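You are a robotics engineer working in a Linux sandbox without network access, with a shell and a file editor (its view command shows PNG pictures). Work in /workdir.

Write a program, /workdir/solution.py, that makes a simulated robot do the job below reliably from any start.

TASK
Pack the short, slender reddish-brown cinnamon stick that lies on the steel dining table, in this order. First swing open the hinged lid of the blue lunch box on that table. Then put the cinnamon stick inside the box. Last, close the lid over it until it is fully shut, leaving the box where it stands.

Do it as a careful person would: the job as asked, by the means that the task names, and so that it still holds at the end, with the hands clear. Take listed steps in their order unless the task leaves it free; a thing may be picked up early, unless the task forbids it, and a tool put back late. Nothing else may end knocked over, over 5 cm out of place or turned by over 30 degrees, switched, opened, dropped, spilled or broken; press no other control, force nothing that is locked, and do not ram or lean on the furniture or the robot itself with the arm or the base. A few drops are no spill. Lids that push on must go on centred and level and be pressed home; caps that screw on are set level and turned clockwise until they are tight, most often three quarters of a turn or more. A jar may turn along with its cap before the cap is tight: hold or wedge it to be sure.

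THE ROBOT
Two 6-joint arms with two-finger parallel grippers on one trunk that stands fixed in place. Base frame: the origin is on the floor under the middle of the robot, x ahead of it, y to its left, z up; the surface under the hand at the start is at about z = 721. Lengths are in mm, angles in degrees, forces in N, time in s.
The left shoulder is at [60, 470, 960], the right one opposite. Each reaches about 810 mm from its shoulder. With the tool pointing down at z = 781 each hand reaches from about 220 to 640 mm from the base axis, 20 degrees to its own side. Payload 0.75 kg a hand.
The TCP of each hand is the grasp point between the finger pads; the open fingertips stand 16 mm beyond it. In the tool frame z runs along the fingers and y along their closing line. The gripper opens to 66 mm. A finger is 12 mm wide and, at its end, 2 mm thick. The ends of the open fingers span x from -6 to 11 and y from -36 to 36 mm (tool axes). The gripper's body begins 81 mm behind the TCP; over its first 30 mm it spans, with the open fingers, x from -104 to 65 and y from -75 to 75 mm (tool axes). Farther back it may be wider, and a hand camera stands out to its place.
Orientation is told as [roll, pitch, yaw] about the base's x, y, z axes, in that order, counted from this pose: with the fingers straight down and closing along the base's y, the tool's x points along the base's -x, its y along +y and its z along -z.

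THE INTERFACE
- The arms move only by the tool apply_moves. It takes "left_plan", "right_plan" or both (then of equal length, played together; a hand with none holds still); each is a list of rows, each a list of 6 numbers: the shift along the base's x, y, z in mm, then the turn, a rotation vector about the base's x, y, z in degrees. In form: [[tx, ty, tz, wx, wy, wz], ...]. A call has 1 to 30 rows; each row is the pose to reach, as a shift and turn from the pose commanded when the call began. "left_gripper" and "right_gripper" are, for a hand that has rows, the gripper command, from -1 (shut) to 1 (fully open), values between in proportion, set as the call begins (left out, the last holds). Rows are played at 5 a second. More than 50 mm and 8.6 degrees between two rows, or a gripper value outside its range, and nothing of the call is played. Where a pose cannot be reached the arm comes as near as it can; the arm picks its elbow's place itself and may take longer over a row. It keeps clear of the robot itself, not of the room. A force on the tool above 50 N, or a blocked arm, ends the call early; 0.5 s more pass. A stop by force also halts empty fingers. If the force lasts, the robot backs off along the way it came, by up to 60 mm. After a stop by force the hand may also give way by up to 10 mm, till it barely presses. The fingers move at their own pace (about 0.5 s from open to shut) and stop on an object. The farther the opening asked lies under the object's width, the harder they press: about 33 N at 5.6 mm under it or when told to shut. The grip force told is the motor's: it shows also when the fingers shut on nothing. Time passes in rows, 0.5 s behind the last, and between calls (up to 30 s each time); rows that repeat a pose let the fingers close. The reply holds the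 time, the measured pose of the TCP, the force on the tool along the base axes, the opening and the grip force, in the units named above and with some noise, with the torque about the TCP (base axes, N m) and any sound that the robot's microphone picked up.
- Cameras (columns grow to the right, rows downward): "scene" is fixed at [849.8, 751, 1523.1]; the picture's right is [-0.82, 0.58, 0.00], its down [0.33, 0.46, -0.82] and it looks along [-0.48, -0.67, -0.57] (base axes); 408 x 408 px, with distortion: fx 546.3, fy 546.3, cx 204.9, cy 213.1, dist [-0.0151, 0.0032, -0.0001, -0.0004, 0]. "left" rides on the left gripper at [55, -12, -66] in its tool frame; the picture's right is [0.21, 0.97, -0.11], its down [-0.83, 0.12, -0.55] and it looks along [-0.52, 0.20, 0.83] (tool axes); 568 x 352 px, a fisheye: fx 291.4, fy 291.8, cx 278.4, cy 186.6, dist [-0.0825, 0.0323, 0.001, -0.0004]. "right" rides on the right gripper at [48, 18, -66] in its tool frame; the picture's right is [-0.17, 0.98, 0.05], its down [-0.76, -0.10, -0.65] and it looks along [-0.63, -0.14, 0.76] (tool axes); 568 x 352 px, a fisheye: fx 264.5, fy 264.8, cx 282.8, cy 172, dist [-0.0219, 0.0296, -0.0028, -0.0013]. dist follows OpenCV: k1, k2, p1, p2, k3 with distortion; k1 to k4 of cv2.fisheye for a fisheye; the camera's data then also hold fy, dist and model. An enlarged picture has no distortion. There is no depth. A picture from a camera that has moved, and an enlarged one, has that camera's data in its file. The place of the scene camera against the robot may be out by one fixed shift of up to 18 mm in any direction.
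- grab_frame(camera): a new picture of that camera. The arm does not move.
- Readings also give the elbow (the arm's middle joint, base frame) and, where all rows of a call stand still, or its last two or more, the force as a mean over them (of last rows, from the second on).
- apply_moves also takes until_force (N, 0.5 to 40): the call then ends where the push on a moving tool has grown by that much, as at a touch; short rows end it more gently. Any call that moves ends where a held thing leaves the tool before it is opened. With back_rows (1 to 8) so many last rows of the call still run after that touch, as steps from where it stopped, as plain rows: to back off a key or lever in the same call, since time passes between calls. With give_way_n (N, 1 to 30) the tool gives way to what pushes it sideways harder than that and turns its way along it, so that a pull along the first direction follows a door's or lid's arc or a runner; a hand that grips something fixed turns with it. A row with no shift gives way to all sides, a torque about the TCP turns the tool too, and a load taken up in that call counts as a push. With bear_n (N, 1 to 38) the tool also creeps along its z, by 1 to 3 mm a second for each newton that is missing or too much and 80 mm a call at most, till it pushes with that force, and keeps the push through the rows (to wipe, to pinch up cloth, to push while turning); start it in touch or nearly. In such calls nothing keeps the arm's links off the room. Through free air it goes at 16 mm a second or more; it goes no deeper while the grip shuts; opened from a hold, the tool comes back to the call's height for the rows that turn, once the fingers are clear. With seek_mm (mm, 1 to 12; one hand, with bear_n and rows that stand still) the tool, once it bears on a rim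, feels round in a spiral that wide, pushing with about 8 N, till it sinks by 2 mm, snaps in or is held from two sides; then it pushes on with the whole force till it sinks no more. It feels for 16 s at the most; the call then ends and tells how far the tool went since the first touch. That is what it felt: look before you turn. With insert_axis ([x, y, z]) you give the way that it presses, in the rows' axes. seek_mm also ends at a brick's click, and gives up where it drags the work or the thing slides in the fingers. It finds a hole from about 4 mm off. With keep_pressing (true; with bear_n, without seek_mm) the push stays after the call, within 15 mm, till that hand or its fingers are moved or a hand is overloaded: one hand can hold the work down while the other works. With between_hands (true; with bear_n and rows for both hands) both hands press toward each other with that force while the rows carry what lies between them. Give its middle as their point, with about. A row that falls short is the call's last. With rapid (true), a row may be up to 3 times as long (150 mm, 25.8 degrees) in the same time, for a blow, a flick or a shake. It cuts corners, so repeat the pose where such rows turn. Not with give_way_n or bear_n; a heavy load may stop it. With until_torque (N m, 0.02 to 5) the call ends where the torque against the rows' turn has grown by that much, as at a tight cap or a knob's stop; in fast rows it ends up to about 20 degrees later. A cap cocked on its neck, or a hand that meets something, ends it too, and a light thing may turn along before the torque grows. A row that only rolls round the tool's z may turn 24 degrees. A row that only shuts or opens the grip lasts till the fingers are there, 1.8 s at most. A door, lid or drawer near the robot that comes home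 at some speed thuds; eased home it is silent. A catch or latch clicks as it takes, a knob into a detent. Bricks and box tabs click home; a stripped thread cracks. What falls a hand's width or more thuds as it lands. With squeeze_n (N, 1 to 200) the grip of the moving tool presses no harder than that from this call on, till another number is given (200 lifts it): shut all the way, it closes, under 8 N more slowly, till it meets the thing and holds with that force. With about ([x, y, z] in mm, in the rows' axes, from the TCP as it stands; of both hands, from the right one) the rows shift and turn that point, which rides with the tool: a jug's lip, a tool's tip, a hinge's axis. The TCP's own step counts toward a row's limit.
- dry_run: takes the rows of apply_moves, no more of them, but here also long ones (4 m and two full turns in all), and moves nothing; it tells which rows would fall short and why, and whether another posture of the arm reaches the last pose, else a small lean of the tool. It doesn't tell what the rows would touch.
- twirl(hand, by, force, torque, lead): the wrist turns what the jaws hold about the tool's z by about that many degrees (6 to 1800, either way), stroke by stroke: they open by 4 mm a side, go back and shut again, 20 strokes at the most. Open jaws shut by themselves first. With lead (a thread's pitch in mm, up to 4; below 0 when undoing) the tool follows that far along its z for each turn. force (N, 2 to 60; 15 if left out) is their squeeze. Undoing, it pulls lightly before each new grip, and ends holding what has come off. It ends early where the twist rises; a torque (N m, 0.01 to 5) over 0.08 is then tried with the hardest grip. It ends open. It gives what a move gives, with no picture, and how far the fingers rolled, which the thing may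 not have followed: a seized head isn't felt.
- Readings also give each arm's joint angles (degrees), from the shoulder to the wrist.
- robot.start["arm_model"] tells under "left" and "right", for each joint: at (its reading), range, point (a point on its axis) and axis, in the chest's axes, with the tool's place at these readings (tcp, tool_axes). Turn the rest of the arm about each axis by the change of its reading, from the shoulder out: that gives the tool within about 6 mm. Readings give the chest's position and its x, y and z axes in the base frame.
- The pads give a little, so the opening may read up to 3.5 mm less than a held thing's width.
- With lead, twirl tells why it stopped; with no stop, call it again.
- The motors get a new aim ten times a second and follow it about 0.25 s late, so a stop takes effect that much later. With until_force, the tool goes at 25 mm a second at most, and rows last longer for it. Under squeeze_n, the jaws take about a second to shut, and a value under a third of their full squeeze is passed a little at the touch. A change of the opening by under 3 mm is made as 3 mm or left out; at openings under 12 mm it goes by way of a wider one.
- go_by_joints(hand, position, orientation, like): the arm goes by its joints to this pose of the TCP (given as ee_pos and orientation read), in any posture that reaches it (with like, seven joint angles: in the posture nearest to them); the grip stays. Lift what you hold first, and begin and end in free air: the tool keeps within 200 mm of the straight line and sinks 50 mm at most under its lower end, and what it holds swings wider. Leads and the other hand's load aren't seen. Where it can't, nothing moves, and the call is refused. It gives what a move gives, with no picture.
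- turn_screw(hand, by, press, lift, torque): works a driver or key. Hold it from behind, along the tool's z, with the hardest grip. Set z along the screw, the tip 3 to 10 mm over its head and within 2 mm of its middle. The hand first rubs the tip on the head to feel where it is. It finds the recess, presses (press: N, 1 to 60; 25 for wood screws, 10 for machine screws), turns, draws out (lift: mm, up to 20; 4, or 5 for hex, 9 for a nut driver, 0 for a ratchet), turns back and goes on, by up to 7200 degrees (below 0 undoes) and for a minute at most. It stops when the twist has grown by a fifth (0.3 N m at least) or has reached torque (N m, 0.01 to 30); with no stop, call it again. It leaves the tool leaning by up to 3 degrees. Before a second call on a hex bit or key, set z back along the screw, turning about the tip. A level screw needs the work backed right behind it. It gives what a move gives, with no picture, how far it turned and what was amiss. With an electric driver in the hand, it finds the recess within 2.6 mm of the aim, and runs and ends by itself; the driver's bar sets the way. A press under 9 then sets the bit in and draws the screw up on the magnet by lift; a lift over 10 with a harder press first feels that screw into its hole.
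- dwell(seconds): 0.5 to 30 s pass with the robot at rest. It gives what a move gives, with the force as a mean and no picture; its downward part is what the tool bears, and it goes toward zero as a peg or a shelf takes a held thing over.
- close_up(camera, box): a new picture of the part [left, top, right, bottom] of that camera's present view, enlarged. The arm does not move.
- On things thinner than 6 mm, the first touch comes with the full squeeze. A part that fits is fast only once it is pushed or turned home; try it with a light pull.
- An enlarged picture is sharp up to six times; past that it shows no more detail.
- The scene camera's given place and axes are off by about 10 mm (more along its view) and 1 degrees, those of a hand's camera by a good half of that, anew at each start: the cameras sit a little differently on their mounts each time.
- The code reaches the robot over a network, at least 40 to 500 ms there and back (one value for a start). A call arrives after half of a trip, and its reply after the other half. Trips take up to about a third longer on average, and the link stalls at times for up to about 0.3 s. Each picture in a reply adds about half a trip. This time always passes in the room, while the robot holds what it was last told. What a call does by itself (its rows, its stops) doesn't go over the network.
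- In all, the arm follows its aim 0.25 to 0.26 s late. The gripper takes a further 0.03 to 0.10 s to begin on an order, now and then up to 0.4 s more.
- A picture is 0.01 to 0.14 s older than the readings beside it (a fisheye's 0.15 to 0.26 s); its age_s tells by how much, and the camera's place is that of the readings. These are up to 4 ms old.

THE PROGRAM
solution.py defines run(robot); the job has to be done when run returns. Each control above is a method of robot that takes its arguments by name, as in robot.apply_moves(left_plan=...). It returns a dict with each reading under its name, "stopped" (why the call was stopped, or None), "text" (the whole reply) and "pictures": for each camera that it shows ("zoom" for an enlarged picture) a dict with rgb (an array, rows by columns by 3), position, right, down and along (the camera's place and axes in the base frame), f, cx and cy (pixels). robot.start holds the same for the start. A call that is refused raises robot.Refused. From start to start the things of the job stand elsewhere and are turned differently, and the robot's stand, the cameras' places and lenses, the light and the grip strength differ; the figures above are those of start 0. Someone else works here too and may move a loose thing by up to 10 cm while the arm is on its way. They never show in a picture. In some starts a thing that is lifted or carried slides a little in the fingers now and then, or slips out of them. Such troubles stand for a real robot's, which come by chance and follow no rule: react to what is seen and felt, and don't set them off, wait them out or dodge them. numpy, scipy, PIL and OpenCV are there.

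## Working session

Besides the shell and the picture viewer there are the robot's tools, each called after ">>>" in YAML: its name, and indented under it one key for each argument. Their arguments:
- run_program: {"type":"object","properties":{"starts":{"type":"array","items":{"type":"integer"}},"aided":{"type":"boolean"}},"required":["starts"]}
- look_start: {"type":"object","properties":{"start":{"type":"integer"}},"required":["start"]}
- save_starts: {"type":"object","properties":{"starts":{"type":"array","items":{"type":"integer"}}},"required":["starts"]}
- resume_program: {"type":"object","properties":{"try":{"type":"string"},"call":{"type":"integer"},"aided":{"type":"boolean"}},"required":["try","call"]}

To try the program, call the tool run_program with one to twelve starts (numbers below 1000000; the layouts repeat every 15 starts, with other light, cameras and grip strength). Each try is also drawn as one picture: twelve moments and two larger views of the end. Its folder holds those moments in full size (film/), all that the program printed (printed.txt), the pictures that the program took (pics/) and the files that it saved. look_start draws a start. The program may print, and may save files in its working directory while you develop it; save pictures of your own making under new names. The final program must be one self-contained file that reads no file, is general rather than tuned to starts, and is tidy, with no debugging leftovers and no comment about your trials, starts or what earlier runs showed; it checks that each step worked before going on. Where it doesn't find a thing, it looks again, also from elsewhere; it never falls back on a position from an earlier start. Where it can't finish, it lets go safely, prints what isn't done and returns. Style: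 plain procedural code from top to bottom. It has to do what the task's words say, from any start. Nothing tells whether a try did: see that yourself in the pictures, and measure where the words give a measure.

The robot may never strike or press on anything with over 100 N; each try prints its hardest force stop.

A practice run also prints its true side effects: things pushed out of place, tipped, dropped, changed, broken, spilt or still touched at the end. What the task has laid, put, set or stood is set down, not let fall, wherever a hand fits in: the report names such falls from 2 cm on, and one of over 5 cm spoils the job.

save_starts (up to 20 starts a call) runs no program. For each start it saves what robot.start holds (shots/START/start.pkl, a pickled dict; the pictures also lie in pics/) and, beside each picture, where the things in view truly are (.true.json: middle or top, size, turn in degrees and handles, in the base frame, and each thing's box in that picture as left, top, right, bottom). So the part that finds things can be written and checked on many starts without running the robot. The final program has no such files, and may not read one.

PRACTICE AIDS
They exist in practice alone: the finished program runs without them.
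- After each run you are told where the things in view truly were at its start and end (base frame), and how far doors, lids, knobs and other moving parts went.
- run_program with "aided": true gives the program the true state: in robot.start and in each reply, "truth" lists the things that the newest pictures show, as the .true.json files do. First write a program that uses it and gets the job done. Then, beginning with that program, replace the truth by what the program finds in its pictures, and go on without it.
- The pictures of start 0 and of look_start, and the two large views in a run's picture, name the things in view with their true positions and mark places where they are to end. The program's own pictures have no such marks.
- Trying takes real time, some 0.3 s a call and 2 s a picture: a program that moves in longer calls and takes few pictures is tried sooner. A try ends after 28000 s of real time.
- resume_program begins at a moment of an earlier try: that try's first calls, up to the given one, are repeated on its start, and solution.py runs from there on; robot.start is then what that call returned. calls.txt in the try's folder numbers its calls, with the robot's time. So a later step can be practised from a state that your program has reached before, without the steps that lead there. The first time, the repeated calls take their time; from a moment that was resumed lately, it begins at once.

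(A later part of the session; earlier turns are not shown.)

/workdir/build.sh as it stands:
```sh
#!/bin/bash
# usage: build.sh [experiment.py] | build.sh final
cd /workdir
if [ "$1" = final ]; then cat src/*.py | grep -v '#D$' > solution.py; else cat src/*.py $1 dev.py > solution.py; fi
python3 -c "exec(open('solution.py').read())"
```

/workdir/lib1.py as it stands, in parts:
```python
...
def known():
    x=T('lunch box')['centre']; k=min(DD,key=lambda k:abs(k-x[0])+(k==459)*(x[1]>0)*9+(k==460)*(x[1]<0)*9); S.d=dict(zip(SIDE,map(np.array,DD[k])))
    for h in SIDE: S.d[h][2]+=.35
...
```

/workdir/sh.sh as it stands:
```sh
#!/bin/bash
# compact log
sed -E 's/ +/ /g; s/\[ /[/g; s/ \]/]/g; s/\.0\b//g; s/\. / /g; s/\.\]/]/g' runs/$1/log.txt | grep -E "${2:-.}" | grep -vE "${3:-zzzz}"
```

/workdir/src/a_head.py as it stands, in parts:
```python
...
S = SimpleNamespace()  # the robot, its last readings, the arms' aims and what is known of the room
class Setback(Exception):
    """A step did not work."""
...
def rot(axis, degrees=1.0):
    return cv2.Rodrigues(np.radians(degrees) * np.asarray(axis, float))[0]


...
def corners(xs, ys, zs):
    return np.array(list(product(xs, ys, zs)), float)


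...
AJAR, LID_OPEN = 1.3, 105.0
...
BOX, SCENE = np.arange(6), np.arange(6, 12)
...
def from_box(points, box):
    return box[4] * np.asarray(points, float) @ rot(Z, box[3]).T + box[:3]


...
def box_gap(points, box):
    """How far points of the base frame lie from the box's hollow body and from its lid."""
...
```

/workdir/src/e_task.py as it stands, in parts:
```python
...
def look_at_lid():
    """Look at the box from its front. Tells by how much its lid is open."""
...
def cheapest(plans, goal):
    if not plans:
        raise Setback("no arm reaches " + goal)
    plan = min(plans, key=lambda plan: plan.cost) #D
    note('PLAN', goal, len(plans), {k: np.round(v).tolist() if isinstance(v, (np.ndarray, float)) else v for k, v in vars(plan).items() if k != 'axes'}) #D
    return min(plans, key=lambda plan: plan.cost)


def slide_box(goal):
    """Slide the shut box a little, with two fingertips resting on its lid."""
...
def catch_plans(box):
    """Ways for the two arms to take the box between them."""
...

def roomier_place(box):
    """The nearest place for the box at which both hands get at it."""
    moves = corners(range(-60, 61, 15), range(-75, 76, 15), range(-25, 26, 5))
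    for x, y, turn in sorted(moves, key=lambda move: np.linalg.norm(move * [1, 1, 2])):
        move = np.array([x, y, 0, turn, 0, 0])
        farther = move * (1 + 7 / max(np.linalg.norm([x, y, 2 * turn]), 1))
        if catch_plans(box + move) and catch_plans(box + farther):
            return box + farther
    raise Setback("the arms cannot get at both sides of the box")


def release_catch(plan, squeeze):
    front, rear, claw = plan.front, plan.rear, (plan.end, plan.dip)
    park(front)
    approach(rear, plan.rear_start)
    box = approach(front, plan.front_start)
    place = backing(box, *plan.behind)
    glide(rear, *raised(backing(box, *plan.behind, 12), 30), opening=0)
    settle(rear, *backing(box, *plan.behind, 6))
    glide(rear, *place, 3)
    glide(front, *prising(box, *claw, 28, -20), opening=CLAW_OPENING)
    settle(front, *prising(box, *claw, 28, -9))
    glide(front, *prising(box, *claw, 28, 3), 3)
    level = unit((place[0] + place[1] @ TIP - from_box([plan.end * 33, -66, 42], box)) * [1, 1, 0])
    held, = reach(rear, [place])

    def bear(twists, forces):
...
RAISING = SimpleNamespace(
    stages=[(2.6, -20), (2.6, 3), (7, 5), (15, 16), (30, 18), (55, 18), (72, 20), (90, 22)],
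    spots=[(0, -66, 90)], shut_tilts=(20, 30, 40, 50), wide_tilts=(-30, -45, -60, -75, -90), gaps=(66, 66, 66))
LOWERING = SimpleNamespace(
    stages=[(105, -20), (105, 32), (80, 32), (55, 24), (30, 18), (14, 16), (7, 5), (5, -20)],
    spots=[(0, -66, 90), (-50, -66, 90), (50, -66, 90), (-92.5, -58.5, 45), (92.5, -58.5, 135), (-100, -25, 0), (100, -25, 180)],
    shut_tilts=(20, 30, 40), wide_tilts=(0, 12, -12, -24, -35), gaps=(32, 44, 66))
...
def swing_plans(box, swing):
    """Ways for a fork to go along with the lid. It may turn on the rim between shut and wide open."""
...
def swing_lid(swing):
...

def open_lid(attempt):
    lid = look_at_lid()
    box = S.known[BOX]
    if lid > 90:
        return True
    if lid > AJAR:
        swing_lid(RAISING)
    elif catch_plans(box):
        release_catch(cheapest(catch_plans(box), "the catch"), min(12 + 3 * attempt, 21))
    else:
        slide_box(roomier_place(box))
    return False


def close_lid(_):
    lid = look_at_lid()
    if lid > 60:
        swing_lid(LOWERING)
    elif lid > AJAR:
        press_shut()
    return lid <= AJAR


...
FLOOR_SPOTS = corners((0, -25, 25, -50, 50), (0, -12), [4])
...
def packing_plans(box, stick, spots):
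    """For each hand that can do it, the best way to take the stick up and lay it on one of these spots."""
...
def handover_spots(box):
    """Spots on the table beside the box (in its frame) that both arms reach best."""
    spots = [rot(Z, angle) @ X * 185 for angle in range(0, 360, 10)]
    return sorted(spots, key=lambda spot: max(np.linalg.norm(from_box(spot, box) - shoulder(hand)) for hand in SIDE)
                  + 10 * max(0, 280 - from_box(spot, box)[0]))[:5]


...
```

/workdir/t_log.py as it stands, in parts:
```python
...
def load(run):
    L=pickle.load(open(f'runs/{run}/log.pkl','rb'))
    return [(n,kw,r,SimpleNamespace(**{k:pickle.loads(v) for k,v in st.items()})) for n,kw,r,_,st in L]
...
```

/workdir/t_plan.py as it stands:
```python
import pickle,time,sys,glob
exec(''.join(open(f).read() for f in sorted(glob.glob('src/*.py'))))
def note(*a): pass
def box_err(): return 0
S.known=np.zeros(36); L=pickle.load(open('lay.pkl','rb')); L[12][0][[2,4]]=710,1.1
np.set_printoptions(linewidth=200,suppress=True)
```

```bash
cd /workdir && python3 - <<'EOF'
s=open('src/e_task.py').read()
a=s.index('def roomier_place'); b=s.index('def release_catch')
s=s[:a]+s[b:]
a=s.index('def open_lid'); b=s.index('def close_lid')
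s=s[:a]+'''def roomier_place(box):
    """The nearest other place for the box at which the hands get at its lid."""
    moves = corners(range(-60, 61, 15), range(-90, 91, 15), range(-24, 25, 8))
    for x, y, turn in sorted(moves, key=lambda move: np.linalg.norm(move * [1, 1, 2]))[1:]:
        move = np.array([x, y, 0, turn, 0, 0])
        place = box + move * (1 + 5 / np.linalg.norm([x, y, 2 * turn]))
        if catch_plans(box + move) and catch_plans(place) and swing_plans(place, RAISING) and swing_plans(place, LOWERING):
            return place
    raise Setback("the arms cannot get at both sides of the box")


def open_lid(attempt):
    lid = look_at_lid()
    box = S.known[BOX]
    if lid > 90:
        return True
    if lid > AJAR and swing_plans(box, RAISING) and swing_plans(box, LOWERING):
        swing_lid(RAISING)
    elif lid <= AJAR and catch_plans(box):
        release_catch(cheapest(catch_plans(box), "the catch"), min(12 + 3 * attempt, 21))
    else:
        slide_box(roomier_place(box))
    return False


'''+s[b:]
open('src/e_task.py','w').write(s)
EOF
./build.sh
cat > t_h.py <<'EOF'
from t_plan import *
S.dice=np.random.default_rng(0); rng=np.random.default_rng(1)
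for k in map(int,sys.argv[1:]):
    box,stick=L[k]; box=np.r_[box[:5],105.]; out=[]; t=time.time()
    for j in range(8):
        while 1:
            m=np.mean(stick,0)+(j>0)*rot(Z,rng.uniform(0,360))@X*rng.uniform(40,100)
            if m[0]>235 and box_gap(m[None],box)[0]>40: break
        S.stick=m+(np.array(stick)-np.mean(stick,0))@rot(Z,(j>0)*rng.uniform(-30,30))
        P=packing_plans(box,S.stick,FLOOR_SPOTS); r=''
        if not P:
            P=packing_plans(box,S.stick,handover_spots(box)); r='H'
            if P:
                p=min(P,key=lambda p:p.cost); m2=from_box(p.lay[0],box); m2[2]=m[2]; S.stick=m2+np.outer([-28,28],rot(Z,box[3]+p.lay[1])@X); r+=str(m2[:2].round()); P=packing_plans(box,S.stick,FLOOR_SPOTS)
        out.append(r+(str(round(min(p.cost for p in P))) if P else 'FAIL%s'%m[:2].round()))
    print(k,*out,'t',round(time.time()-t),flush=True)
EOF
export OMP_NUM_THREADS=1; (python3 t_h.py 0 1 2 3 4 5 6 > /tmp/a.txt & python3 t_h.py 7 8 9 10 11 12 13 14 > /tmp/b.txt; wait; cat /tmp/a.txt /tmp/b.txt)
```

```text
0 16 18 17 16 25 19 20 20 t 6
1 22 23 33 32 15 31 15 21 t 5
2 13 13 10 13 12 12 13 14 t 5
3 20 19 21 23 20 23 21 21 t 3
4 30 30 31 32 30 31 32 31 t 3
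5 16 31 6 28 16 22 33 8 t 12
6 13 18 18 21 7 30 24 17 t 7
7 2 3 3 2 8 5 5 2 t 4
8 6 18 9 13 5 5 21 16 t 6
9 18 29 10 17 40 34 11 12 t 6
10 31 H[436.  38.]37 H[407.  16.]22 H[436.  38.]30 H[407.  16.]22 12 11 16 t 14
11 H[335.  72.]51 36 36 37 33 HFAIL[376.  70.] 37 38 t 4
12 13 15 25 15 13 13 15 14 t 6
13 4 16 26 4 3 12 17 3 t 5
14 4 17 31 16 11 17 21 3 t 6
```

>>> run_program:
  starts: [1,2,3,4,6,7,11]
  aided: true

```text
start 1: the program ran to its end; ended at 734 s after 244 calls; force stops 0; side effects: lunch box tipped; lunch box on the floor; lunch box was pushed out of place; lunch box was dropped, not set down; picture: runs/043_start1/film.png
truly, at the start (base frame, mm): lunch box lid middle [508.0, -63.0, 786.0], turned to -0.0 degrees (shut 0.0, open 105.0); cinnamon quill middle [262.0, 42.0, 729.0], turned -127.0 degrees; lunch box middle [508.0, -65.0, 743.0], turned -178.0 degrees; chopstick middle [429.0, 109.0, 726.0], turned -4.0 degrees; chopstick middle [412.0, 176.0, 726.0], turned 10.0 degrees; used rice bowl middle [417.0, 265.0, 749.0], turned -94.0 degrees; table drawer middle [351.0, 112.0, 626.0], slid to 0.0 (shut 0.0, open 255.0)
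truly, at the end (base frame, mm): lunch box lid middle [407.0, 49.0, 10.0], turned to 2.6 degrees (shut 0.0, open 105.0); cinnamon quill middle [262.0, 42.0, 729.0], turned -127.0 degrees; used rice bowl middle [417.0, 265.0, 749.0], turned -94.0 degrees; chopstick middle [412.0, 176.0, 726.0], turned 10.0 degrees; chopstick middle [429.0, 109.0, 726.0], turned -4.0 degrees
truly, parts that move: lunch box lid turns from 0 (shut) to 105 (open) degrees: -0 at the start, -0 to 105 on the way, 2.6 at the end; table drawer slides from 0 (shut) to 255 (open) mm: 0 at the start, 0 to 0 on the way, 0 at the end
Done: find the box and the stick
Setback: the lunch box is out of sight
Setback: the lunch box is out of sight
Setback: the lunch box is out of sight
Setback: the lunch box is out of sight
Setback: the lunch box is out of sight
Setback: the lunch box is out of sight
Setback: the lunch box is out of sight
Setback: the lunch box is out of sight
Setback: the lunch box is out of sight
Not done: open the lid
Not done: lay the stick in the box
Not done: shut the lid
Not done: leave the box in its place

start 2: the program ran to its end; ended at 413 s after 152 calls; force stops 0; side effects: none; picture: runs/043_start2/film.png
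truly, at the start (base frame, mm): lunch box lid middle [540.0, 90.0, 791.0], turned to -0.0 degrees (shut 0.0, open 105.0); cinnamon quill middle [339.0, 109.0, 727.0], turned -56.0 degrees; chopstick middle [400.0, 249.0, 724.0], turned 0.0 degrees; chopstick middle [400.0, 263.0, 724.0], turned 0.0 degrees; used rice bowl middle [435.0, 383.0, 748.0], turned -111.0 degrees; lunch box middle [541.0, 92.0, 744.0], turned -32.0 degrees
truly, at the end (base frame, mm): lunch box lid middle [547.0, 93.0, 791.0], turned to -0.0 degrees (shut 0.0, open 105.0); cinnamon quill middle [533.0, 107.0, 731.0], turned -27.0 degrees; used rice bowl middle [435.0, 383.0, 748.0], turned -111.0 degrees; chopstick middle [400.0, 263.0, 724.0], turned 0.0 degrees; chopstick middle [400.0, 249.0, 724.0], turned 0.0 degrees
truly, parts that move: lunch box lid turns from 0 (shut) to 105 (open) degrees: -0 at the start, -0 to 105 on the way, -0 at the end; table drawer slides from 0 (shut) to 255 (open) mm: 0 at the start, 0 to 0 on the way, 0 at the end
Done: find the box and the stick
Done: open the lid
Done: lay the stick in the box
Done: shut the lid
Done: leave the box in its place

start 3: the program ran to its end; ended at 310 s after 137 calls; force stops 0; side effects: none; picture: runs/043_start3/film.png
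truly, at the start (base frame, mm): lunch box lid middle [576.0, -82.0, 789.0], turned to -0.0 degrees (shut 0.0, open 105.0); cinnamon quill middle [361.0, -259.0, 732.0], turned -6.0 degrees; chopstick middle [416.0, 85.0, 729.0], turned -22.0 degrees; chopstick middle [458.0, 101.0, 729.0], turned -16.0 degrees; used rice bowl middle [453.0, 210.0, 753.0], turned -39.0 degrees; lunch box middle [577.0, -80.0, 746.0], turned -27.0 degrees; table drawer middle [415.0, 40.0, 629.0], slid to 0.0 (shut 0.0, open 255.0)
truly, at the end (base frame, mm): lunch box lid middle [577.0, -83.0, 789.0], turned to -0.0 degrees (shut 0.0, open 105.0); cinnamon quill middle [533.0, -66.0, 736.0], turned -56.0 degrees; lunch box top [578.0, -80.0, 730.0], turned -26.0 degrees; used rice bowl middle [453.0, 210.0, 753.0], turned -39.0 degrees; chopstick middle [416.0, 85.0, 729.0], turned -22.0 degrees; chopstick middle [458.0, 101.0, 729.0], turned -16.0 degrees
truly, parts that move: lunch box lid turns from 0 (shut) to 105 (open) degrees: -0 at the start, -0 to 105 on the way, -0 at the end; table drawer slides from 0 (shut) to 255 (open) mm: 0 at the start, 0 to 0 on the way, 0 at the end
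Done: find the box and the stick
Done: open the lid
Done: lay the stick in the box
Done: shut the lid
Done: leave the box in its place

start 4: the program ran to its end; ended at 412 s after 143 calls; force stops 0; side effects: none; picture: runs/043_start4/film.png
truly, at the start (base frame, mm): lunch box lid middle [552.0, -23.0, 784.0], turned to -0.0 degrees (shut 0.0, open 105.0); cinnamon quill middle [343.0, 143.0, 723.0], turned 128.0 degrees; lunch box middle [555.0, -23.0, 739.0], turned -93.0 degrees; chopstick middle [400.0, 277.0, 720.0], turned -4.0 degrees; chopstick middle [401.0, 291.0, 720.0], turned -4.0 degrees; table drawer middle [368.0, 102.0, 620.0], slid to 0.0 (shut 0.0, open 255.0)
truly, at the end (base frame, mm): lunch box lid middle [568.0, 3.0, 784.0], turned to -0.0 degrees (shut 0.0, open 105.0); cinnamon quill middle [343.0, 143.0, 723.0], turned 128.0 degrees; used rice bowl middle [408.0, 376.0, 744.0], turned -94.0 degrees; chopstick middle [401.0, 291.0, 720.0], turned -4.0 degrees; chopstick middle [400.0, 277.0, 720.0], turned -4.0 degrees
truly, parts that move: lunch box lid turns from 0 (shut) to 105 (open) degrees: -0 at the start, -0 to -0 on the way, -0 at the end; table drawer slides from 0 (shut) to 255 (open) mm: 0 at the start, 0 to 0 on the way, 0 at the end
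Done: find the box and the stick
Setback: the left hand does not see the box where it was
Setback: the left hand does not see the box where it was
Setback: the left hand does not see the box where it was
Setback: the left hand does not see the box where it was
Not done: open the lid
Not done: lay the stick in the box
Not done: shut the lid
Not done: leave the box in its place

start 6: the program ran to its end; ended at 415 s after 165 calls; force stops 0; side effects: cinnamon quill broken; picture: runs/043_start6/film.png
truly, at the start (base frame, mm): lunch box lid middle [347.0, 107.0, 785.0], turned to -0.0 degrees (shut 0.0, open 105.0); cinnamon quill middle [247.0, -63.0, 728.0], turned -45.0 degrees; lunch box middle [349.0, 107.0, 743.0], turned -87.0 degrees; used rice bowl middle [291.0, 376.0, 749.0], turned -93.0 degrees; chopstick middle [308.0, 265.0, 726.0], turned 3.0 degrees; chopstick middle [309.0, 251.0, 726.0], turned 3.0 degrees; table drawer middle [360.0, 132.0, 626.0], slid to 0.0 (shut 0.0, open 255.0)
truly, at the end (base frame, mm): lunch box lid middle [352.0, 106.0, 785.0], turned to -0.0 degrees (shut 0.0, open 105.0); lunch box top [354.0, 106.0, 726.0], turned -88.0 degrees; used rice bowl middle [291.0, 376.0, 749.0], turned -93.0 degrees; chopstick middle [308.0, 265.0, 726.0], turned 3.0 degrees; chopstick middle [309.0, 251.0, 726.0], turned 3.0 degrees; lunch box middle [354.0, 106.0, 743.0], turned -88.0 degrees
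truly, parts that move: lunch box lid turns from 0 (shut) to 105 (open) degrees: -0 at the start, -0 to 105 on the way, -0 at the end; table drawer slides from 0 (shut) to 255 (open) mm: 0 at the start, 0 to 0 on the way, 0 at the end
Done: find the box and the stick
Done: open the lid
Done: lay the stick in the box
Done: shut the lid
Done: leave the box in its place

start 7: the program ran to its end; ended at 586 s after 216 calls; force stops 0; side effects: none; picture: runs/043_start7/film.png
truly, at the start (base frame, mm): lunch box lid middle [511.0, 223.0, 790.0], turned to -0.0 degrees (shut 0.0, open 105.0); cinnamon quill middle [310.0, 202.0, 727.0], turned 111.0 degrees; used rice bowl middle [357.0, 471.0, 748.0], turned -104.0 degrees; chopstick middle [419.0, 385.0, 724.0], turned 4.0 degrees; chopstick middle [420.0, 371.0, 724.0], turned 4.0 degrees; lunch box middle [513.0, 224.0, 743.0], turned -66.0 degrees; table drawer middle [416.0, 173.0, 624.0], slid to 0.0 (shut 0.0, open 255.0)
truly, at the end (base frame, mm): lunch box lid middle [509.0, 225.0, 790.0], turned to -0.0 degrees (shut 0.0, open 105.0); cinnamon quill middle [515.0, 224.0, 731.0], turned 113.0 degrees; used rice bowl middle [357.0, 471.0, 748.0], turned -104.0 degrees; chopstick middle [420.0, 371.0, 724.0], turned 4.0 degrees; chopstick middle [419.0, 385.0, 724.0], turned 4.0 degrees; lunch box middle [512.0, 227.0, 743.0], turned -66.0 degrees
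truly, parts that move: lunch box lid turns from 0 (shut) to 105 (open) degrees: -0 at the start, -0 to 105 on the way, -0 at the end; table drawer slides from 0 (shut) to 255 (open) mm: 0 at the start, 0 to 0 on the way, 0 at the end
Done: find the box and the stick
Done: open the lid
Setback: the fingers missed the stick
Setback: the fingers missed the stick
Setback: the fingers missed the stick
Setback: the fingers missed the stick
Done: lay the stick in the box
Done: shut the lid
Done: leave the box in its place

start 11: the program ran to its end; ended at 350 s after 136 calls; force stops 0; side effects: none; picture: runs/043_start11/film.png
truly, at the start (base frame, mm): lunch box lid middle [499.0, -25.0, 785.0], turned to -0.0 degrees (shut 0.0, open 105.0); cinnamon quill middle [331.0, 141.0, 725.0], turned 64.0 degrees; chopstick middle [478.0, 206.0, 722.0], turned -5.0 degrees; chopstick middle [474.0, 241.0, 722.0], turned 3.0 degrees; used rice bowl middle [433.0, 347.0, 746.0], turned -72.0 degrees; lunch box middle [499.0, -23.0, 740.0], turned 0.0 degrees; table drawer middle [408.0, 102.0, 622.0], slid to 0.0 (shut 0.0, open 255.0)
truly, at the end (base frame, mm): lunch box lid middle [503.0, -11.0, 785.0], turned to -0.0 degrees (shut 0.0, open 105.0); cinnamon quill middle [456.0, -24.0, 729.0], turned 87.0 degrees; lunch box top [503.0, -9.0, 723.0], turned -1.0 degrees; used rice bowl middle [433.0, 347.0, 746.0], turned -72.0 degrees; chopstick middle [474.0, 241.0, 722.0], turned 3.0 degrees; chopstick middle [478.0, 206.0, 722.0], turned -5.0 degrees
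truly, parts that move: lunch box lid turns from 0 (shut) to 105 (open) degrees: -0 at the start, -0 to 105 on the way, -0 at the end; table drawer slides from 0 (shut) to 255 (open) mm: 0 at the start, 0 to 0 on the way, 0 at the end
Done: find the box and the stick
Done: open the lid
Done: lay the stick in the box
Done: shut the lid
Done: leave the box in its place
```

```bash
cd /workdir && ./sh.sh 043_start1 'swing|LID|PLAN|SETB|check' | sed -E 's/ d5 [^ ]*//g' | cut -c1-210 | head -30; echo; ./sh.sh 043_start6 'stick|settle|carry' | grep -E 'stick|, ' | sed -E 's/ d5 [^ ]*//g; s/ T \[[^]]*\]//' | cut -c1-210
```

```text
check left True 0.99 [5.2 -5.1 1.7 -0.4 -1.4 -0.2] [0.6 -0.1 0.1 1.1 -3.7 -0.8]
LID -0.24 -0
PLAN the lid's top 53 {'cost': -35, 'hand': 'right', 'start': [41, 38, 68, 0, 53, -0]}
check right True 0.99 [6.4 -5.4 2.1 -0.4 -1.5 -0.2] [-0.2 -0.1 0.1 -1.1 -0.2 -3.2]
check left True 0.99 [9.2 -4.5 2.3 0 -1.5 -0.2] [0.5 -0.3 0.2 1 -4.1 -0.5]
LID -0.17 -0
PLAN the catch 82 {'cost': 15, 'front': 'left', 'rear': 'right', 'end': 1, 'dip': 45, 'behind': (33, 0, 42, 90), 'front_start': [30, 56, 60, 56, 69, -70], 'rear_start': [19, 34, 98, 64, 52, -26]}
check right True 0.99 [7.4 -5.3 2.9 -0.1 -1.4 0.1] [-0.2 -0.2 -0.2 -1 -0.2 -3.2]
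check left True 0.99 [6.4 -6.6 1.6 -0.4 -1.2 -0.4] [0.6 -0.5 0.5 0.9 -4.2 -0.4]
check left True 0.97 [3.8 -7 1.5 -0.8 -1.2 -0.1] [0.6 -0.5 0.4 1.3 -3.9 -0.5]
LID 2.49 2.6
PLAN the lid's rim 10 {'hand': 'left', 'spot': (0, -66, 90), 'lower': -1, 'shut': (0, 20), 'wide': (20, -75), 'gaps': (66, 66, 66), 'start': [29, 48, 84, -88, -53, -36], 'cost': 42}
check left True 0.98 [2.5 -6.9 2.7 -1 -1.3 -0.1] [0.6 -0.4 0.2 1.2 -3.5 -0.6]
#74 open_lid/swing_lid l [487 -10 812] e [-0.8 0.7 4.9] q [34 57 72 -89 -45 -32] F [-15 12 7] 66 T [490 -75 -178 2.6] 0 
#75 open_lid/swing_lid l [488 -13 809] e [0.5 1.5 -7.9] q [35 57 71 -92 -43 -28] F [12 -7 -11] 66 T [490 -76 -178 2.6] 0 
#76 open_lid/swing_lid l [488 -29 828] e [-0.3 -0.4 -1.6] q [37 55 70 -94 -40 -24] F [0 0 -9] 66 T [490 -88 -178 10.2] 0 
#77 open_lid/swing_lid l [489 -45 860] e [0.3 -1.4 -0.4] q [39 52 69 -96 -35 -19] F [-1 2 -9] 66 T [491 -90 -179 24.7] 0 
#78 open_lid/swing_lid l [492 -84 907] e [2.2 -1.5 5.3] q [43 50 61 -108 -28 -3] F [-14 14 4] 66 T [492 -93 -179 49.7] 0 
#79 open_lid/swing_lid l [491 -119 921] e [0.3 -0.3 2.1] q [47 54 51 -123 -24 15] F [-15 17 5] 66 T [493 -107 -179 60.1] 0 
#80 open_lid/swing_lid l [493 -161 920] e [0.2 0.8 -3.7] q [51 65 30 -147 -26 41] F [-21 21 4] 66 T [495 -150 -177 59.6] 0 
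#81 swing_lid/glide l [481 -129 940] e [0.9 -1.5 -9.5] q [50 52 51 -136 -21 30] F [20 -22 -6] 66 T [495 -161 -176 2.6] 0 
check left False 0.18 [-2.5 86.1 2.7 -3 -1.3 42.4] [0.6 -0.4 0.2 1.2 -3.5 -0.6]
check left False 0.15 [-2.5 86.1 2.7 -3 -1.3 -1.3] [0.6 -0.4 0.2 1.2 -3.5 -0.6]
check left False 0.21 [-2.5 86.1 2.7 -3 -1.3 102.4] [0.6 -0.4 0.2 1.2 -3.5 -0.6]
check left False 0.44 [-2.5 86.1 2.7 -3 -1.3 57.4] [0.6 -0.4 0.2 1.2 -3.5 -0.6]
check left True 0.98 [-0.3 -5.1 2.8 -1.5 -1.3 -0.7] [0.6 -0.4 0.2 1.2 -3.7 -0.6]
LID 1.9 2.6
PLAN the lid's rim 12 {'hand': 'right', 'spot': (0, -66, 90), 'lower': -1, 'shut': (40, 50), 'wide': (0, -30), 'gaps': (66, 66, 66), 'start': [62, 48, 72, -54, 76, -113], 'cost': 27}
check right True 0.84 [2.6 -6 1.9 -1.1 -1.2 -0.5] [-0.2 -0.2 -0 -1 -0.1 -3.2]
#95 open_lid/swing_lid r [485 -124 797] e [0.3 0.2 0] q [56 53 72 -57 69 -108] F [-9 -12 6] 66 T [496 -165 -177 2.6] 0 

stick [0.6 2 -1.6]
PLAN the stick 2 {'cost': 12, 'hand': 'left', 'take': (180, -10, 0), 'start': [70, 51, 54, 10, 72, 111], 'lay': (array([0., -12., 10]), 180, -10, 0)}
#90 take_stick/travel l [226 -77 827] e [-1 3.2 -5.7] q [70 51 54 9 72 114] F [-9 26 1] 66 0 [247, -63, 728]
stick [-0.3 0.9 -2.7]
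#92 take_stick/glide l [238 -67 779] e [-1.3 2.1 0.9] q [69 52 60 10 63 109] F [1 -3 4] 66 0 [247, -63, 728]
stick [-0.9 0.9 -2.7]
#94 take_stick/glide l [244 -63 756] e [-0.5 0.2 -0.2] q [68 54 61 10 61 108] F [0 0 5] 66 0 [247, -63, 728]
#95 settle/glide l [250 -59 751] e [0.4 -0.7 0.7] q [67 55 61 11 60 107] F [1 -6 4] 66 0 [247, -63, 728]
#96 take_stick/glide l [249 -57 736] e [-0.6 1.7 5.1] q [67 56 62 11 59 106] F [-11 32 15] 42 0 [247, -63, 728]
#97 take_stick/grip l [249 -57 736] e [-0.3 -0.4 -0.1] q [67 56 62 11 58 106] F [4 -4 16] 35.9 0 [247, -63, 728]
#98 take_stick/glide l [249 -56 736] e [-0.8 2.1 -10.9] q [67 56 62 10 59 107] F [6 -14 0] 11 0 [245, -61, 728]
#99 carry/glide l [250 -58 799] e [0.9 -2.1 0.7] q [67 50 61 10 66 108] F [-2 6 -7] 4.4 0 [246, -63, 791]
#100 lay_stick/carry l [421 104 800] e [-1.1 -2.8 1.3] q [43 39 83 9 51 125] F [16 -15 -6] 4.4 0 [421, 97, 793]
#101 settle/glide l [421 107 759] e [-0.7 -0 4.5] q [43 43 84 10 46 124] F [2 -4 5] 4.4 0 [422, 101, 752]
#102 settle/glide l [420 108 753] e [-2 1.3 -1.2] q [42 44 84 11 46 122] F [-14 12 4] 4.4 0 [421, 102, 747]
#103 settle/glide l [424 107 754] e [1.6 -0.1 -0.1] q [42 44 83 10 46 123] F [-13 13 4] 4.4 0 [424, 100, 748]
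#104 lay_stick/glide l [422 107 739] e [-0.2 -0.1 3.6] q [42 45 84 11 44 122] F [3 -3 5] 4.4 0 [423, 100, 732]
#105 lay_stick/grip l [422 107 739] e [0.1 -0.1 -0] q [42 45 84 11 44 122] F [4 -3 -1] 28.4 0 [423, 100, 732]
#106 lay_stick/glide l [421 108 791] e [-1 0.8 -7.7] q [42 40 83 9 52 124] F [-2 2 -10] 28.4 0 [423, 101, 732]
#107 lay_stick/grip l [421 108 792] e [0.2 -0 1] q [42 40 83 9 51 124] F [4 -3 -6] 66 0 [423, 101, 732]
```

```bash
cd /workdir && ./sh.sh 043_start7 'take_stick|^stick|^fit|lay_stick' | sed -E 's/ d5 [^ ]*//g; s/ T \[[^]]*\]//; s/ q \[[^]]*\]//g' | cut -c1-210 | grep -v travel; echo; ./sh.sh 043_start4 'LID|PLAN|SETB|check|^fit|bear_down' | sed -E "s/ d5 [^ ]*//g; s/'//g" | cut -c1-170 | head -48
```

```text
fit ['left', 'left', 'left', 'right', 'right', 'right'] [-0.5 -1.6 -3.6 0.5 -0.6 -0] [-1.2 0.1 0.1 3.7 0.2 1.3] [1.3 0.5 0.2 -4.2 0.1 -5.2]
stick [1.9 -2.1 -3.6]
stick [-0.8 -4.1 -1.9]
#96 take_stick/glide l [326 207 777] e [-0.5 2.5 1.6] F [3 -2 6] 66 0 [310, 202, 727]
stick [-1.3 -4.3 -1.9]
#98 take_stick/glide l [315 201 757] e [-0.9 0.1 1.6] F [2 -2 5] 66 0 [310, 202, 727]
#100 take_stick/glide l [306 196 738] e [0.2 -0.2 6.6] F [-12 12 27] 44.9 0 [310, 202, 727]
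#101 take_stick/grip l [306 197 738] e [0.5 0.9 0] F [-9 11 32] 42.7 0 [310, 202, 727]
#102 take_stick/glide l [304 197 738] e [-1.5 0.4 -9.2] F [6 -6 -10] 27.7 0 [310, 202, 727]
stick [0.4 -3 -1.9]
#109 take_stick/glide l [290 194 773] e [-2.2 0 -2.3] F [-4 3 6] 65.6 0 [309, 203, 727]
stick [0.7 -3.3 -1.9]
#111 take_stick/glide l [305 194 756] e [2.6 -2.7 1.2] F [-9 8 6] 65.6 0 [309, 203, 727]
#113 take_stick/glide l [313 200 738] e [0.2 -1 6.7] F [-7 8 23] 44.7 0 [309, 203, 727]
#114 take_stick/grip l [313 202 738] e [-0.3 2.1 -0.2] F [-9 11 27] 40 0 [309, 203, 727]
#115 take_stick/glide l [312 199 740] e [-1.1 -1.7 -7.6] F [1 0 -9] 23.8 0 [309, 203, 727]
stick [-1.3 -3.9 -1.9]
#121 take_stick/glide l [328 204 776] e [2.5 0.8 1] F [2 -1 6] 65.8 0 [309, 201, 727]
stick [-1.3 -4.5 -1.9]
#123 take_stick/glide l [314 199 755] e [-1 -0.3 0.2] F [3 -2 6] 65.8 0 [309, 201, 727]
#125 take_stick/glide l [305 195 738] e [0.3 -0.3 6.7] F [-11 10 23] 45.3 0 [309, 201, 727]
#126 take_stick/grip l [305 195 738] e [0.1 0.2 0] F [-14 12 23] 44.2 0 [309, 201, 727]
#127 take_stick/glide l [301 198 740] e [-3.1 2.9 -7.5] F [5 -5 -9] 28.2 0 [309, 201, 727]
stick [-1.3 -3.6 -1.9]
#133 take_stick/glide l [326 205 776] e [0.3 0.9 1.1] F [2 -2 6] 66 0 [309, 201, 727]
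stick [-2.4 -2.9 -1.9]
#135 take_stick/glide l [312 201 756] e [-1.6 0.6 0.5] F [3 -2 5] 66 0 [309, 201, 727]
#137 take_stick/glide l [304 197 738] e [0.2 -0.1 6.4] F [-7 7 25] 43.3 0 [309, 201, 727]
#138 take_stick/grip l [304 197 738] e [-0 -0.1 0] F [-6 6 26] 42.9 0 [309, 201, 727]
#139 take_stick/glide l [302 199 739] e [-1.9 2.2 -8.5] F [5 -6 -9] 26.4 0 [309, 201, 727]
stick [-0.8 -4.7 -1.9]
#145 take_stick/glide l [325 205 777] e [0.7 1 1.7] F [3 -2 7] 66 0 [308, 203, 727]
stick [-2.1 -3.5 -1.9]
#147 take_stick/glide l [312 202 756] e [-0.7 0.3 0.9] F [3 -2 6] 66 0 [308, 203, 727]
#149 take_stick/glide l [301 199 738] e [-1.2 0.9 6.8] F [-15 17 29] 41.8 0 [308, 203, 727]
#150 take_stick/grip l [302 197 737] e [1 -2.8 -0.5] F [-13 15 26] 35.2 0 [308, 203, 727]
#151 take_stick/glide l [303 201 738] e [0.4 2.5 -8.8] F [7 -9 -12] 19.4 0 [308, 203, 727]
#153 lay_stick/carry l [481 161 794] e [-2.8 0 -5.6] F [-17 14 3] 10.8 0 [484, 166, 779]
#155 lay_stick/glide l [486 158 746] e [3.1 -3.6 9.4] F [-15 9 14] 10.8 0 [490, 162, 731]
#156 lay_stick/grip l [487 158 743] e [0.2 -0.2 -3.4] F [-7 4 10] 27.9 0 [490, 162, 731]
#157 lay_stick/glide l [479 165 787] e [-4 3.4 -12.7] F [-1 0 -10] 27.7 0 [489, 164, 731]
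#158 lay_stick/grip l [479 165 787] e [0.1 -0.1 0] F [0 1 -9] 65.8 0 [489, 164, 731]

fit [left, left, left, right, right, right] [6 -3.8 2.4 -0.5 -1.4 -0] [0.6 0.1 -0.2 -0.4 -2.3 -1.4] [-0.7 -0.1 -0 0.5 -0.4 -0.9]
check right True 0.99 [4.9 -4.2 2.4 -0.4 -1.4 -0.2] [-0.7 -0.1 0 0.4 -0.4 -1.1]
LID -0.21 -0
PLAN the lids top 24 {cost: -22, hand: right, start: [46, 42, 69, -18, 37, -149]}
check right True 0.98 [5.7 -3.3 2 -0.3 -1.3 -0.1] [-0.7 -0.1 0.1 0.4 -0.4 -1.1]
#29 slide_box/bear_down r [531 -35 808] e [5.2 -4.1 6.6] q [50 52 63 -33 40 -123] F [2 -1 -2] 65.9 T [546 -25 -92 -0] 0 
check right True 0.95 [5.1 -2.8 2.5 -0.4 -1.2 -0.6] [-0.8 -0.1 -0.1 0.5 -0.2 -1.1]
LID -0.58 -0
PLAN the lids top 22 {cost: -19, hand: right, start: [40, 40, 71, 7, 34, -12]}
check right True 0.99 [7.1 -1.9 2.4 -0.4 -1.1 -0.1] [-0.7 -0.1 -0.2 0.5 -0.2 -1.2]
#37 slide_box/bear_down r [550 -34 813] e [2.3 -0.6 6.5] q [38 52 62 24 35 -38] F [-19 -15 6] 65.9 T [551 -21 -90 -0] 0 
check right True 0.99 [6.3 -4.3 2.6 -1 -1.1 -0.3] [-0.7 0 -0.2 0.4 -0.1 -1.2]
LID -0.29 -0
PLAN the lids top 19 {cost: -19, hand: right, start: [40, 41, 69, 9, 36, -15]}
check right True 1 [7.9 -2.9 2.5 -0.7 -0.9 -0.1] [-0.7 -0.1 -0.2 0.4 -0.2 -1.3]
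#45 slide_box/bear_down r [555 -31 813] e [1.5 0 6.7] q [38 54 59 24 37 -38] F [-21 -15 7] 65.9 T [555 -18 -90 -0] 0 
check right True 1 [7.2 -4.4 2.5 -0.3 -0.9 -0.2] [-0.8 -0.1 -0.3 0.4 -0.2 -1.2]
LID -0.16 -0
PLAN the lids top 17 {cost: -20, hand: right, start: [45, 43, 65, -14, 38, 24]}
check right True 0.99 [8.1 -3.4 2.4 -0 -0.9 -0.1] [-0.8 -0.1 -0.1 0.4 -0.2 -1.2]
#53 slide_box/bear_down r [558 -26 813] e [0.6 0.8 6.9] q [42 53 60 1 31 -1] F [-6 -5 0] 66.1 T [560 -16 -88 -0] 0 
check right True 1 [7 -4.1 2.4 -0.2 -0.9 -0.2] [-0.8 -0.1 -0.2 0.4 -0.3 -1.2]
LID -0.21 -0
PLAN the lids top 15 {cost: -17, hand: right, start: [39, 44, 64, 11, 38, -18]}
check right True 1 [8.1 -3.1 2.5 0.1 -0.8 -0] [-0.8 -0.2 -0.1 0.4 -0.3 -1.3]
#61 slide_box/bear_down r [567 -26 814] e [2.7 0.3 7.3] q [37 57 51 23 42 -39] F [-21 -17 5] 65.9 T [566 -11 -87 -0] 0 
check right True 1 [7.4 -4.3 2.5 -1 -0.8 -0.4] [-0.8 -0.2 -0.1 0.3 -0.3 -1.2]
LID -0.35 -0
PLAN the lids top 13 {cost: -14, hand: right, start: [39, 45, 63, 12, 39, 159]}
check right True 0.88 [7.9 -3.6 2.5 -0.9 -0.8 -0.3] [-0.8 -0.2 -0.1 0.4 -0.4 -1.3]
#71 slide_box/bear_down r [571 -25 810] e [2.4 1.2 7.8] q [37 59 49 25 43 139] F [-21 -16 10] 65.9 T [572 -5 -86 -0] 0 
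check right True 0.98 [6.6 -3.5 2.7 -0.5 -0.8 -0.5] [-0.8 -0.2 -0 0.4 -0.3 -1.3]
LID -0.48 -0
PLAN the lids top 13 {cost: -13, hand: right, start: [44, 48, 57, -9, 41, 15]}
check right True 1 [8.2 -3 2.1 -0.5 -0.7 -0.2] [-0.8 -0.1 -0.1 0.5 -0.2 -1.3]
#80 slide_box/bear_down r [574 -14 814] e [-1 -1 7.9] q [41 58 49 5 38 -7] F [-3 -1 0] 66.1 T [576 -4 -86 -0] 0 
check right True 0.99 [8.5 -4.2 2.1 -0.3 -0.7 -0] [-0.8 -0.1 -0.2 0.4 -0.3 -1.3]
LID -0.03 -0
PLAN the lids top 11 {cost: -12, hand: right, start: [38, 48, 57, 13, 42, 157]}
check right True 0.9 [8.5 -3.7 2 -0.4 -0.7 -0.2] [-0.8 -0.1 -0.2 0.4 -0.3 -1.3]
#89 slide_box/bear_down r [582 -19 809] e [2.9 0.4 7.1] q [37 64 40 23 48 139] F [-25 -19 8] 65.9 T [582 1 -83 -0] 0 
check right True 0.92 [7.2 -5 2.2 -0.8 -0.7 -0.6] [-0.8 -0.1 -0.1 0.4 -0.2 -1.3]
LID -0.57 -0
PLAN the lids top 9 {cost: -11, hand: right, start: [43, 50, 52, -5, 43, 9]}
check right True 1 [9 -3.4 1.7 -0.7 -0.6 -0.2] [-0.8 -0 -0.2 0.5 -0.3 -1.3]
#99 slide_box/bear_down r [586 -8 821] e [0.9 0.8 15.5] q [40 62 42 8 42 -12] F [-19 -16 1] 66.1 T [583 3 -83 -0] 0 
check right True 0.97 [7.5 -3.9 1.7 0 -0.6 -0.4] [-0.8 -0 -0.2 0.5 -0.3 -1.4]
LID -0.39 -0
```

```bash
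cd /workdir && cat > t_g.py <<'EOF'
from t_log import *
for run,a,b in (('043_start6',96,101),('043_start7',149,154),('042_start0',88,92)):
    Lg=load(run)
    for k in range(a,b):
        n,kw,r,st=Lg[k]; print(run,k,kw.get('squeeze_n'),kw.get('left_gripper'),r['time_s'],r['left_opening'],r['left_finger_force'],[x for x in r['text'].split('\n') if not x.startswith(('left','right','chest','time'))])
print(r.keys())
S.dice=np.random.default_rng(0); S.stick=None; S.known=np.zeros(36)
for k in (1,4,6,7,9,14):
    box=np.r_[L[k][0][:5],0.]; S.stick=np.array(L[k][1]); print(k)
    for x in range(60,-61,-20): print('%4d'%x,*['%3s'%(round(min(p.cost for p in P)) if (P:=catch_plans(box+[x,y,0,0,0,0])) else '.') for y in range(80,-101,-20)])
EOF
python3 t_g.py
```

```text
043_start6 96 None 0.33333333333333326 230.5 42.0 0.1 []
043_start6 97 11 -1.0 238.7 35.9 9.5 []
043_start6 98 None None 240.4 11.0 0.2 []
043_start6 99 None None 243.6 4.4 10.0 []
043_start6 100 None None 248.1 4.4 10.7 []
043_start7 149 None 0.33333333333333326 406.6 41.8 0.1 []
043_start7 150 11 -1.0 414.8 35.2 8.7 []
043_start7 151 None None 416.4 19.4 0.0 []
043_start7 152 None None 419.1 10.8 9.6 []
043_start7 153 None None 422.9 10.8 9.7 []
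042_start0 88 None 0.33333333333333326 214.1 43.5 0.1 []
042_start0 89 11 -1.0 220.4 26.5 8.0 []
042_start0 90 None None 222.2 11.6 12.6 []
042_start0 91 None None 224.9 11.5 11.9 []
dict_keys(['stopped', 'text', 'time_s', 'left_ee_pos', 'left_orientation', 'left_force', 'left_wrist_torque', 'left_opening', 'left_finger_force', 'left_joint angles', 'left_elbow', 'right_ee_pos', 'right_orientation', 'right_force', 'right_wrist_torque', 'right_opening', 'right_finger_force', 'right_joint angles', 'right_elbow', "left joints allow a turn about the tool's z of", 'chest position', 'chest axes', 'truth', 'pictures'])
1
  60   .   .   .   .   .   .   .   .   .   .
  40  15  21   .   .   .   .   .   .   .   .
  20  11  13  15  21   .   .   .   .   .   .
   0   9   9  11  13  16   .   .   .   .   .
 -20   9   9   9  10  12  15  21   .   .   .
 -40   9   9   9   9   9  11  14  21   .   .
 -60   9   9   9   9   9   9  10  13  20   .
4
  60   .   .   .   .   .   .   .   .   .   .
  40   .   .   .   .   .   .   .   .   .   .
  20   .   .   .   .   .   .   .   .   .   .
   0   .   .   .   .   .   .   .   .   .   .
 -20   .  54  56   .   .   .   .   .   .   .
 -40  50  45  46   .   .   .   .   .   .   .
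 -60  43  40  39  44  51  52  53   .   .   .
6
  60   .  51  45  40  37  33  30  25  20  17
  40  59  53  48  45  40  37  35  29  27  23
  20   .   .   .   .   .   .   .   .   .   .
   0   .   .   .   .   .   .   .   .   .   .
 -20   .   .   .   .   .   .   .   .   .   .
 -40   .   .   .   .   .   .   .   .   .   .
 -60   .   .   .   .   .   .   .   .   .   .
7
  60   .   .   .   .   .   .   .   .   .   .
  40   .   .   .   .   .   .   .   .   .   .
  20   .   .   .   .   .   .   .   .   .   .
   0   .   .   .   .   .   .   .   .   .   .
 -20   .   .   .   .   .   .   .   .   .  27
 -40   .   .   .   .   .   .   .   .   .  21
 -60   .   .   .   .   .   .   .   .  28  19
9
  60   .   .   .   .   .   .   .   .   .   .
  40   .   .   .   .   .   .   .   .   .   .
  20   .   .   .   .   .   .   .   .   .   .
   0   .   .   .   .   .   .   .   .   .   .
 -20  17   .   .   .   .   .   .   .   .   .
 -40  12  15  22   .   .   .   .   .   .   .
 -60   9  11  14  21   .   .   .   .   .   .
14
  60   .   .   .   .   .   .   .   .   .   .
  40   .   .   .   .   .   .   .   .   .   .
  20  14  22   .   .   .   .   .   .   .   .
   0  11  14  22   .   .   .   .   .   .   .
 -20  11  13  16  24   .   .   .   .   .   .
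 -40  10  13  15  19   .   .   .   .   .   .
 -60   9  10  14  17  21   .   .   .   .   .
```

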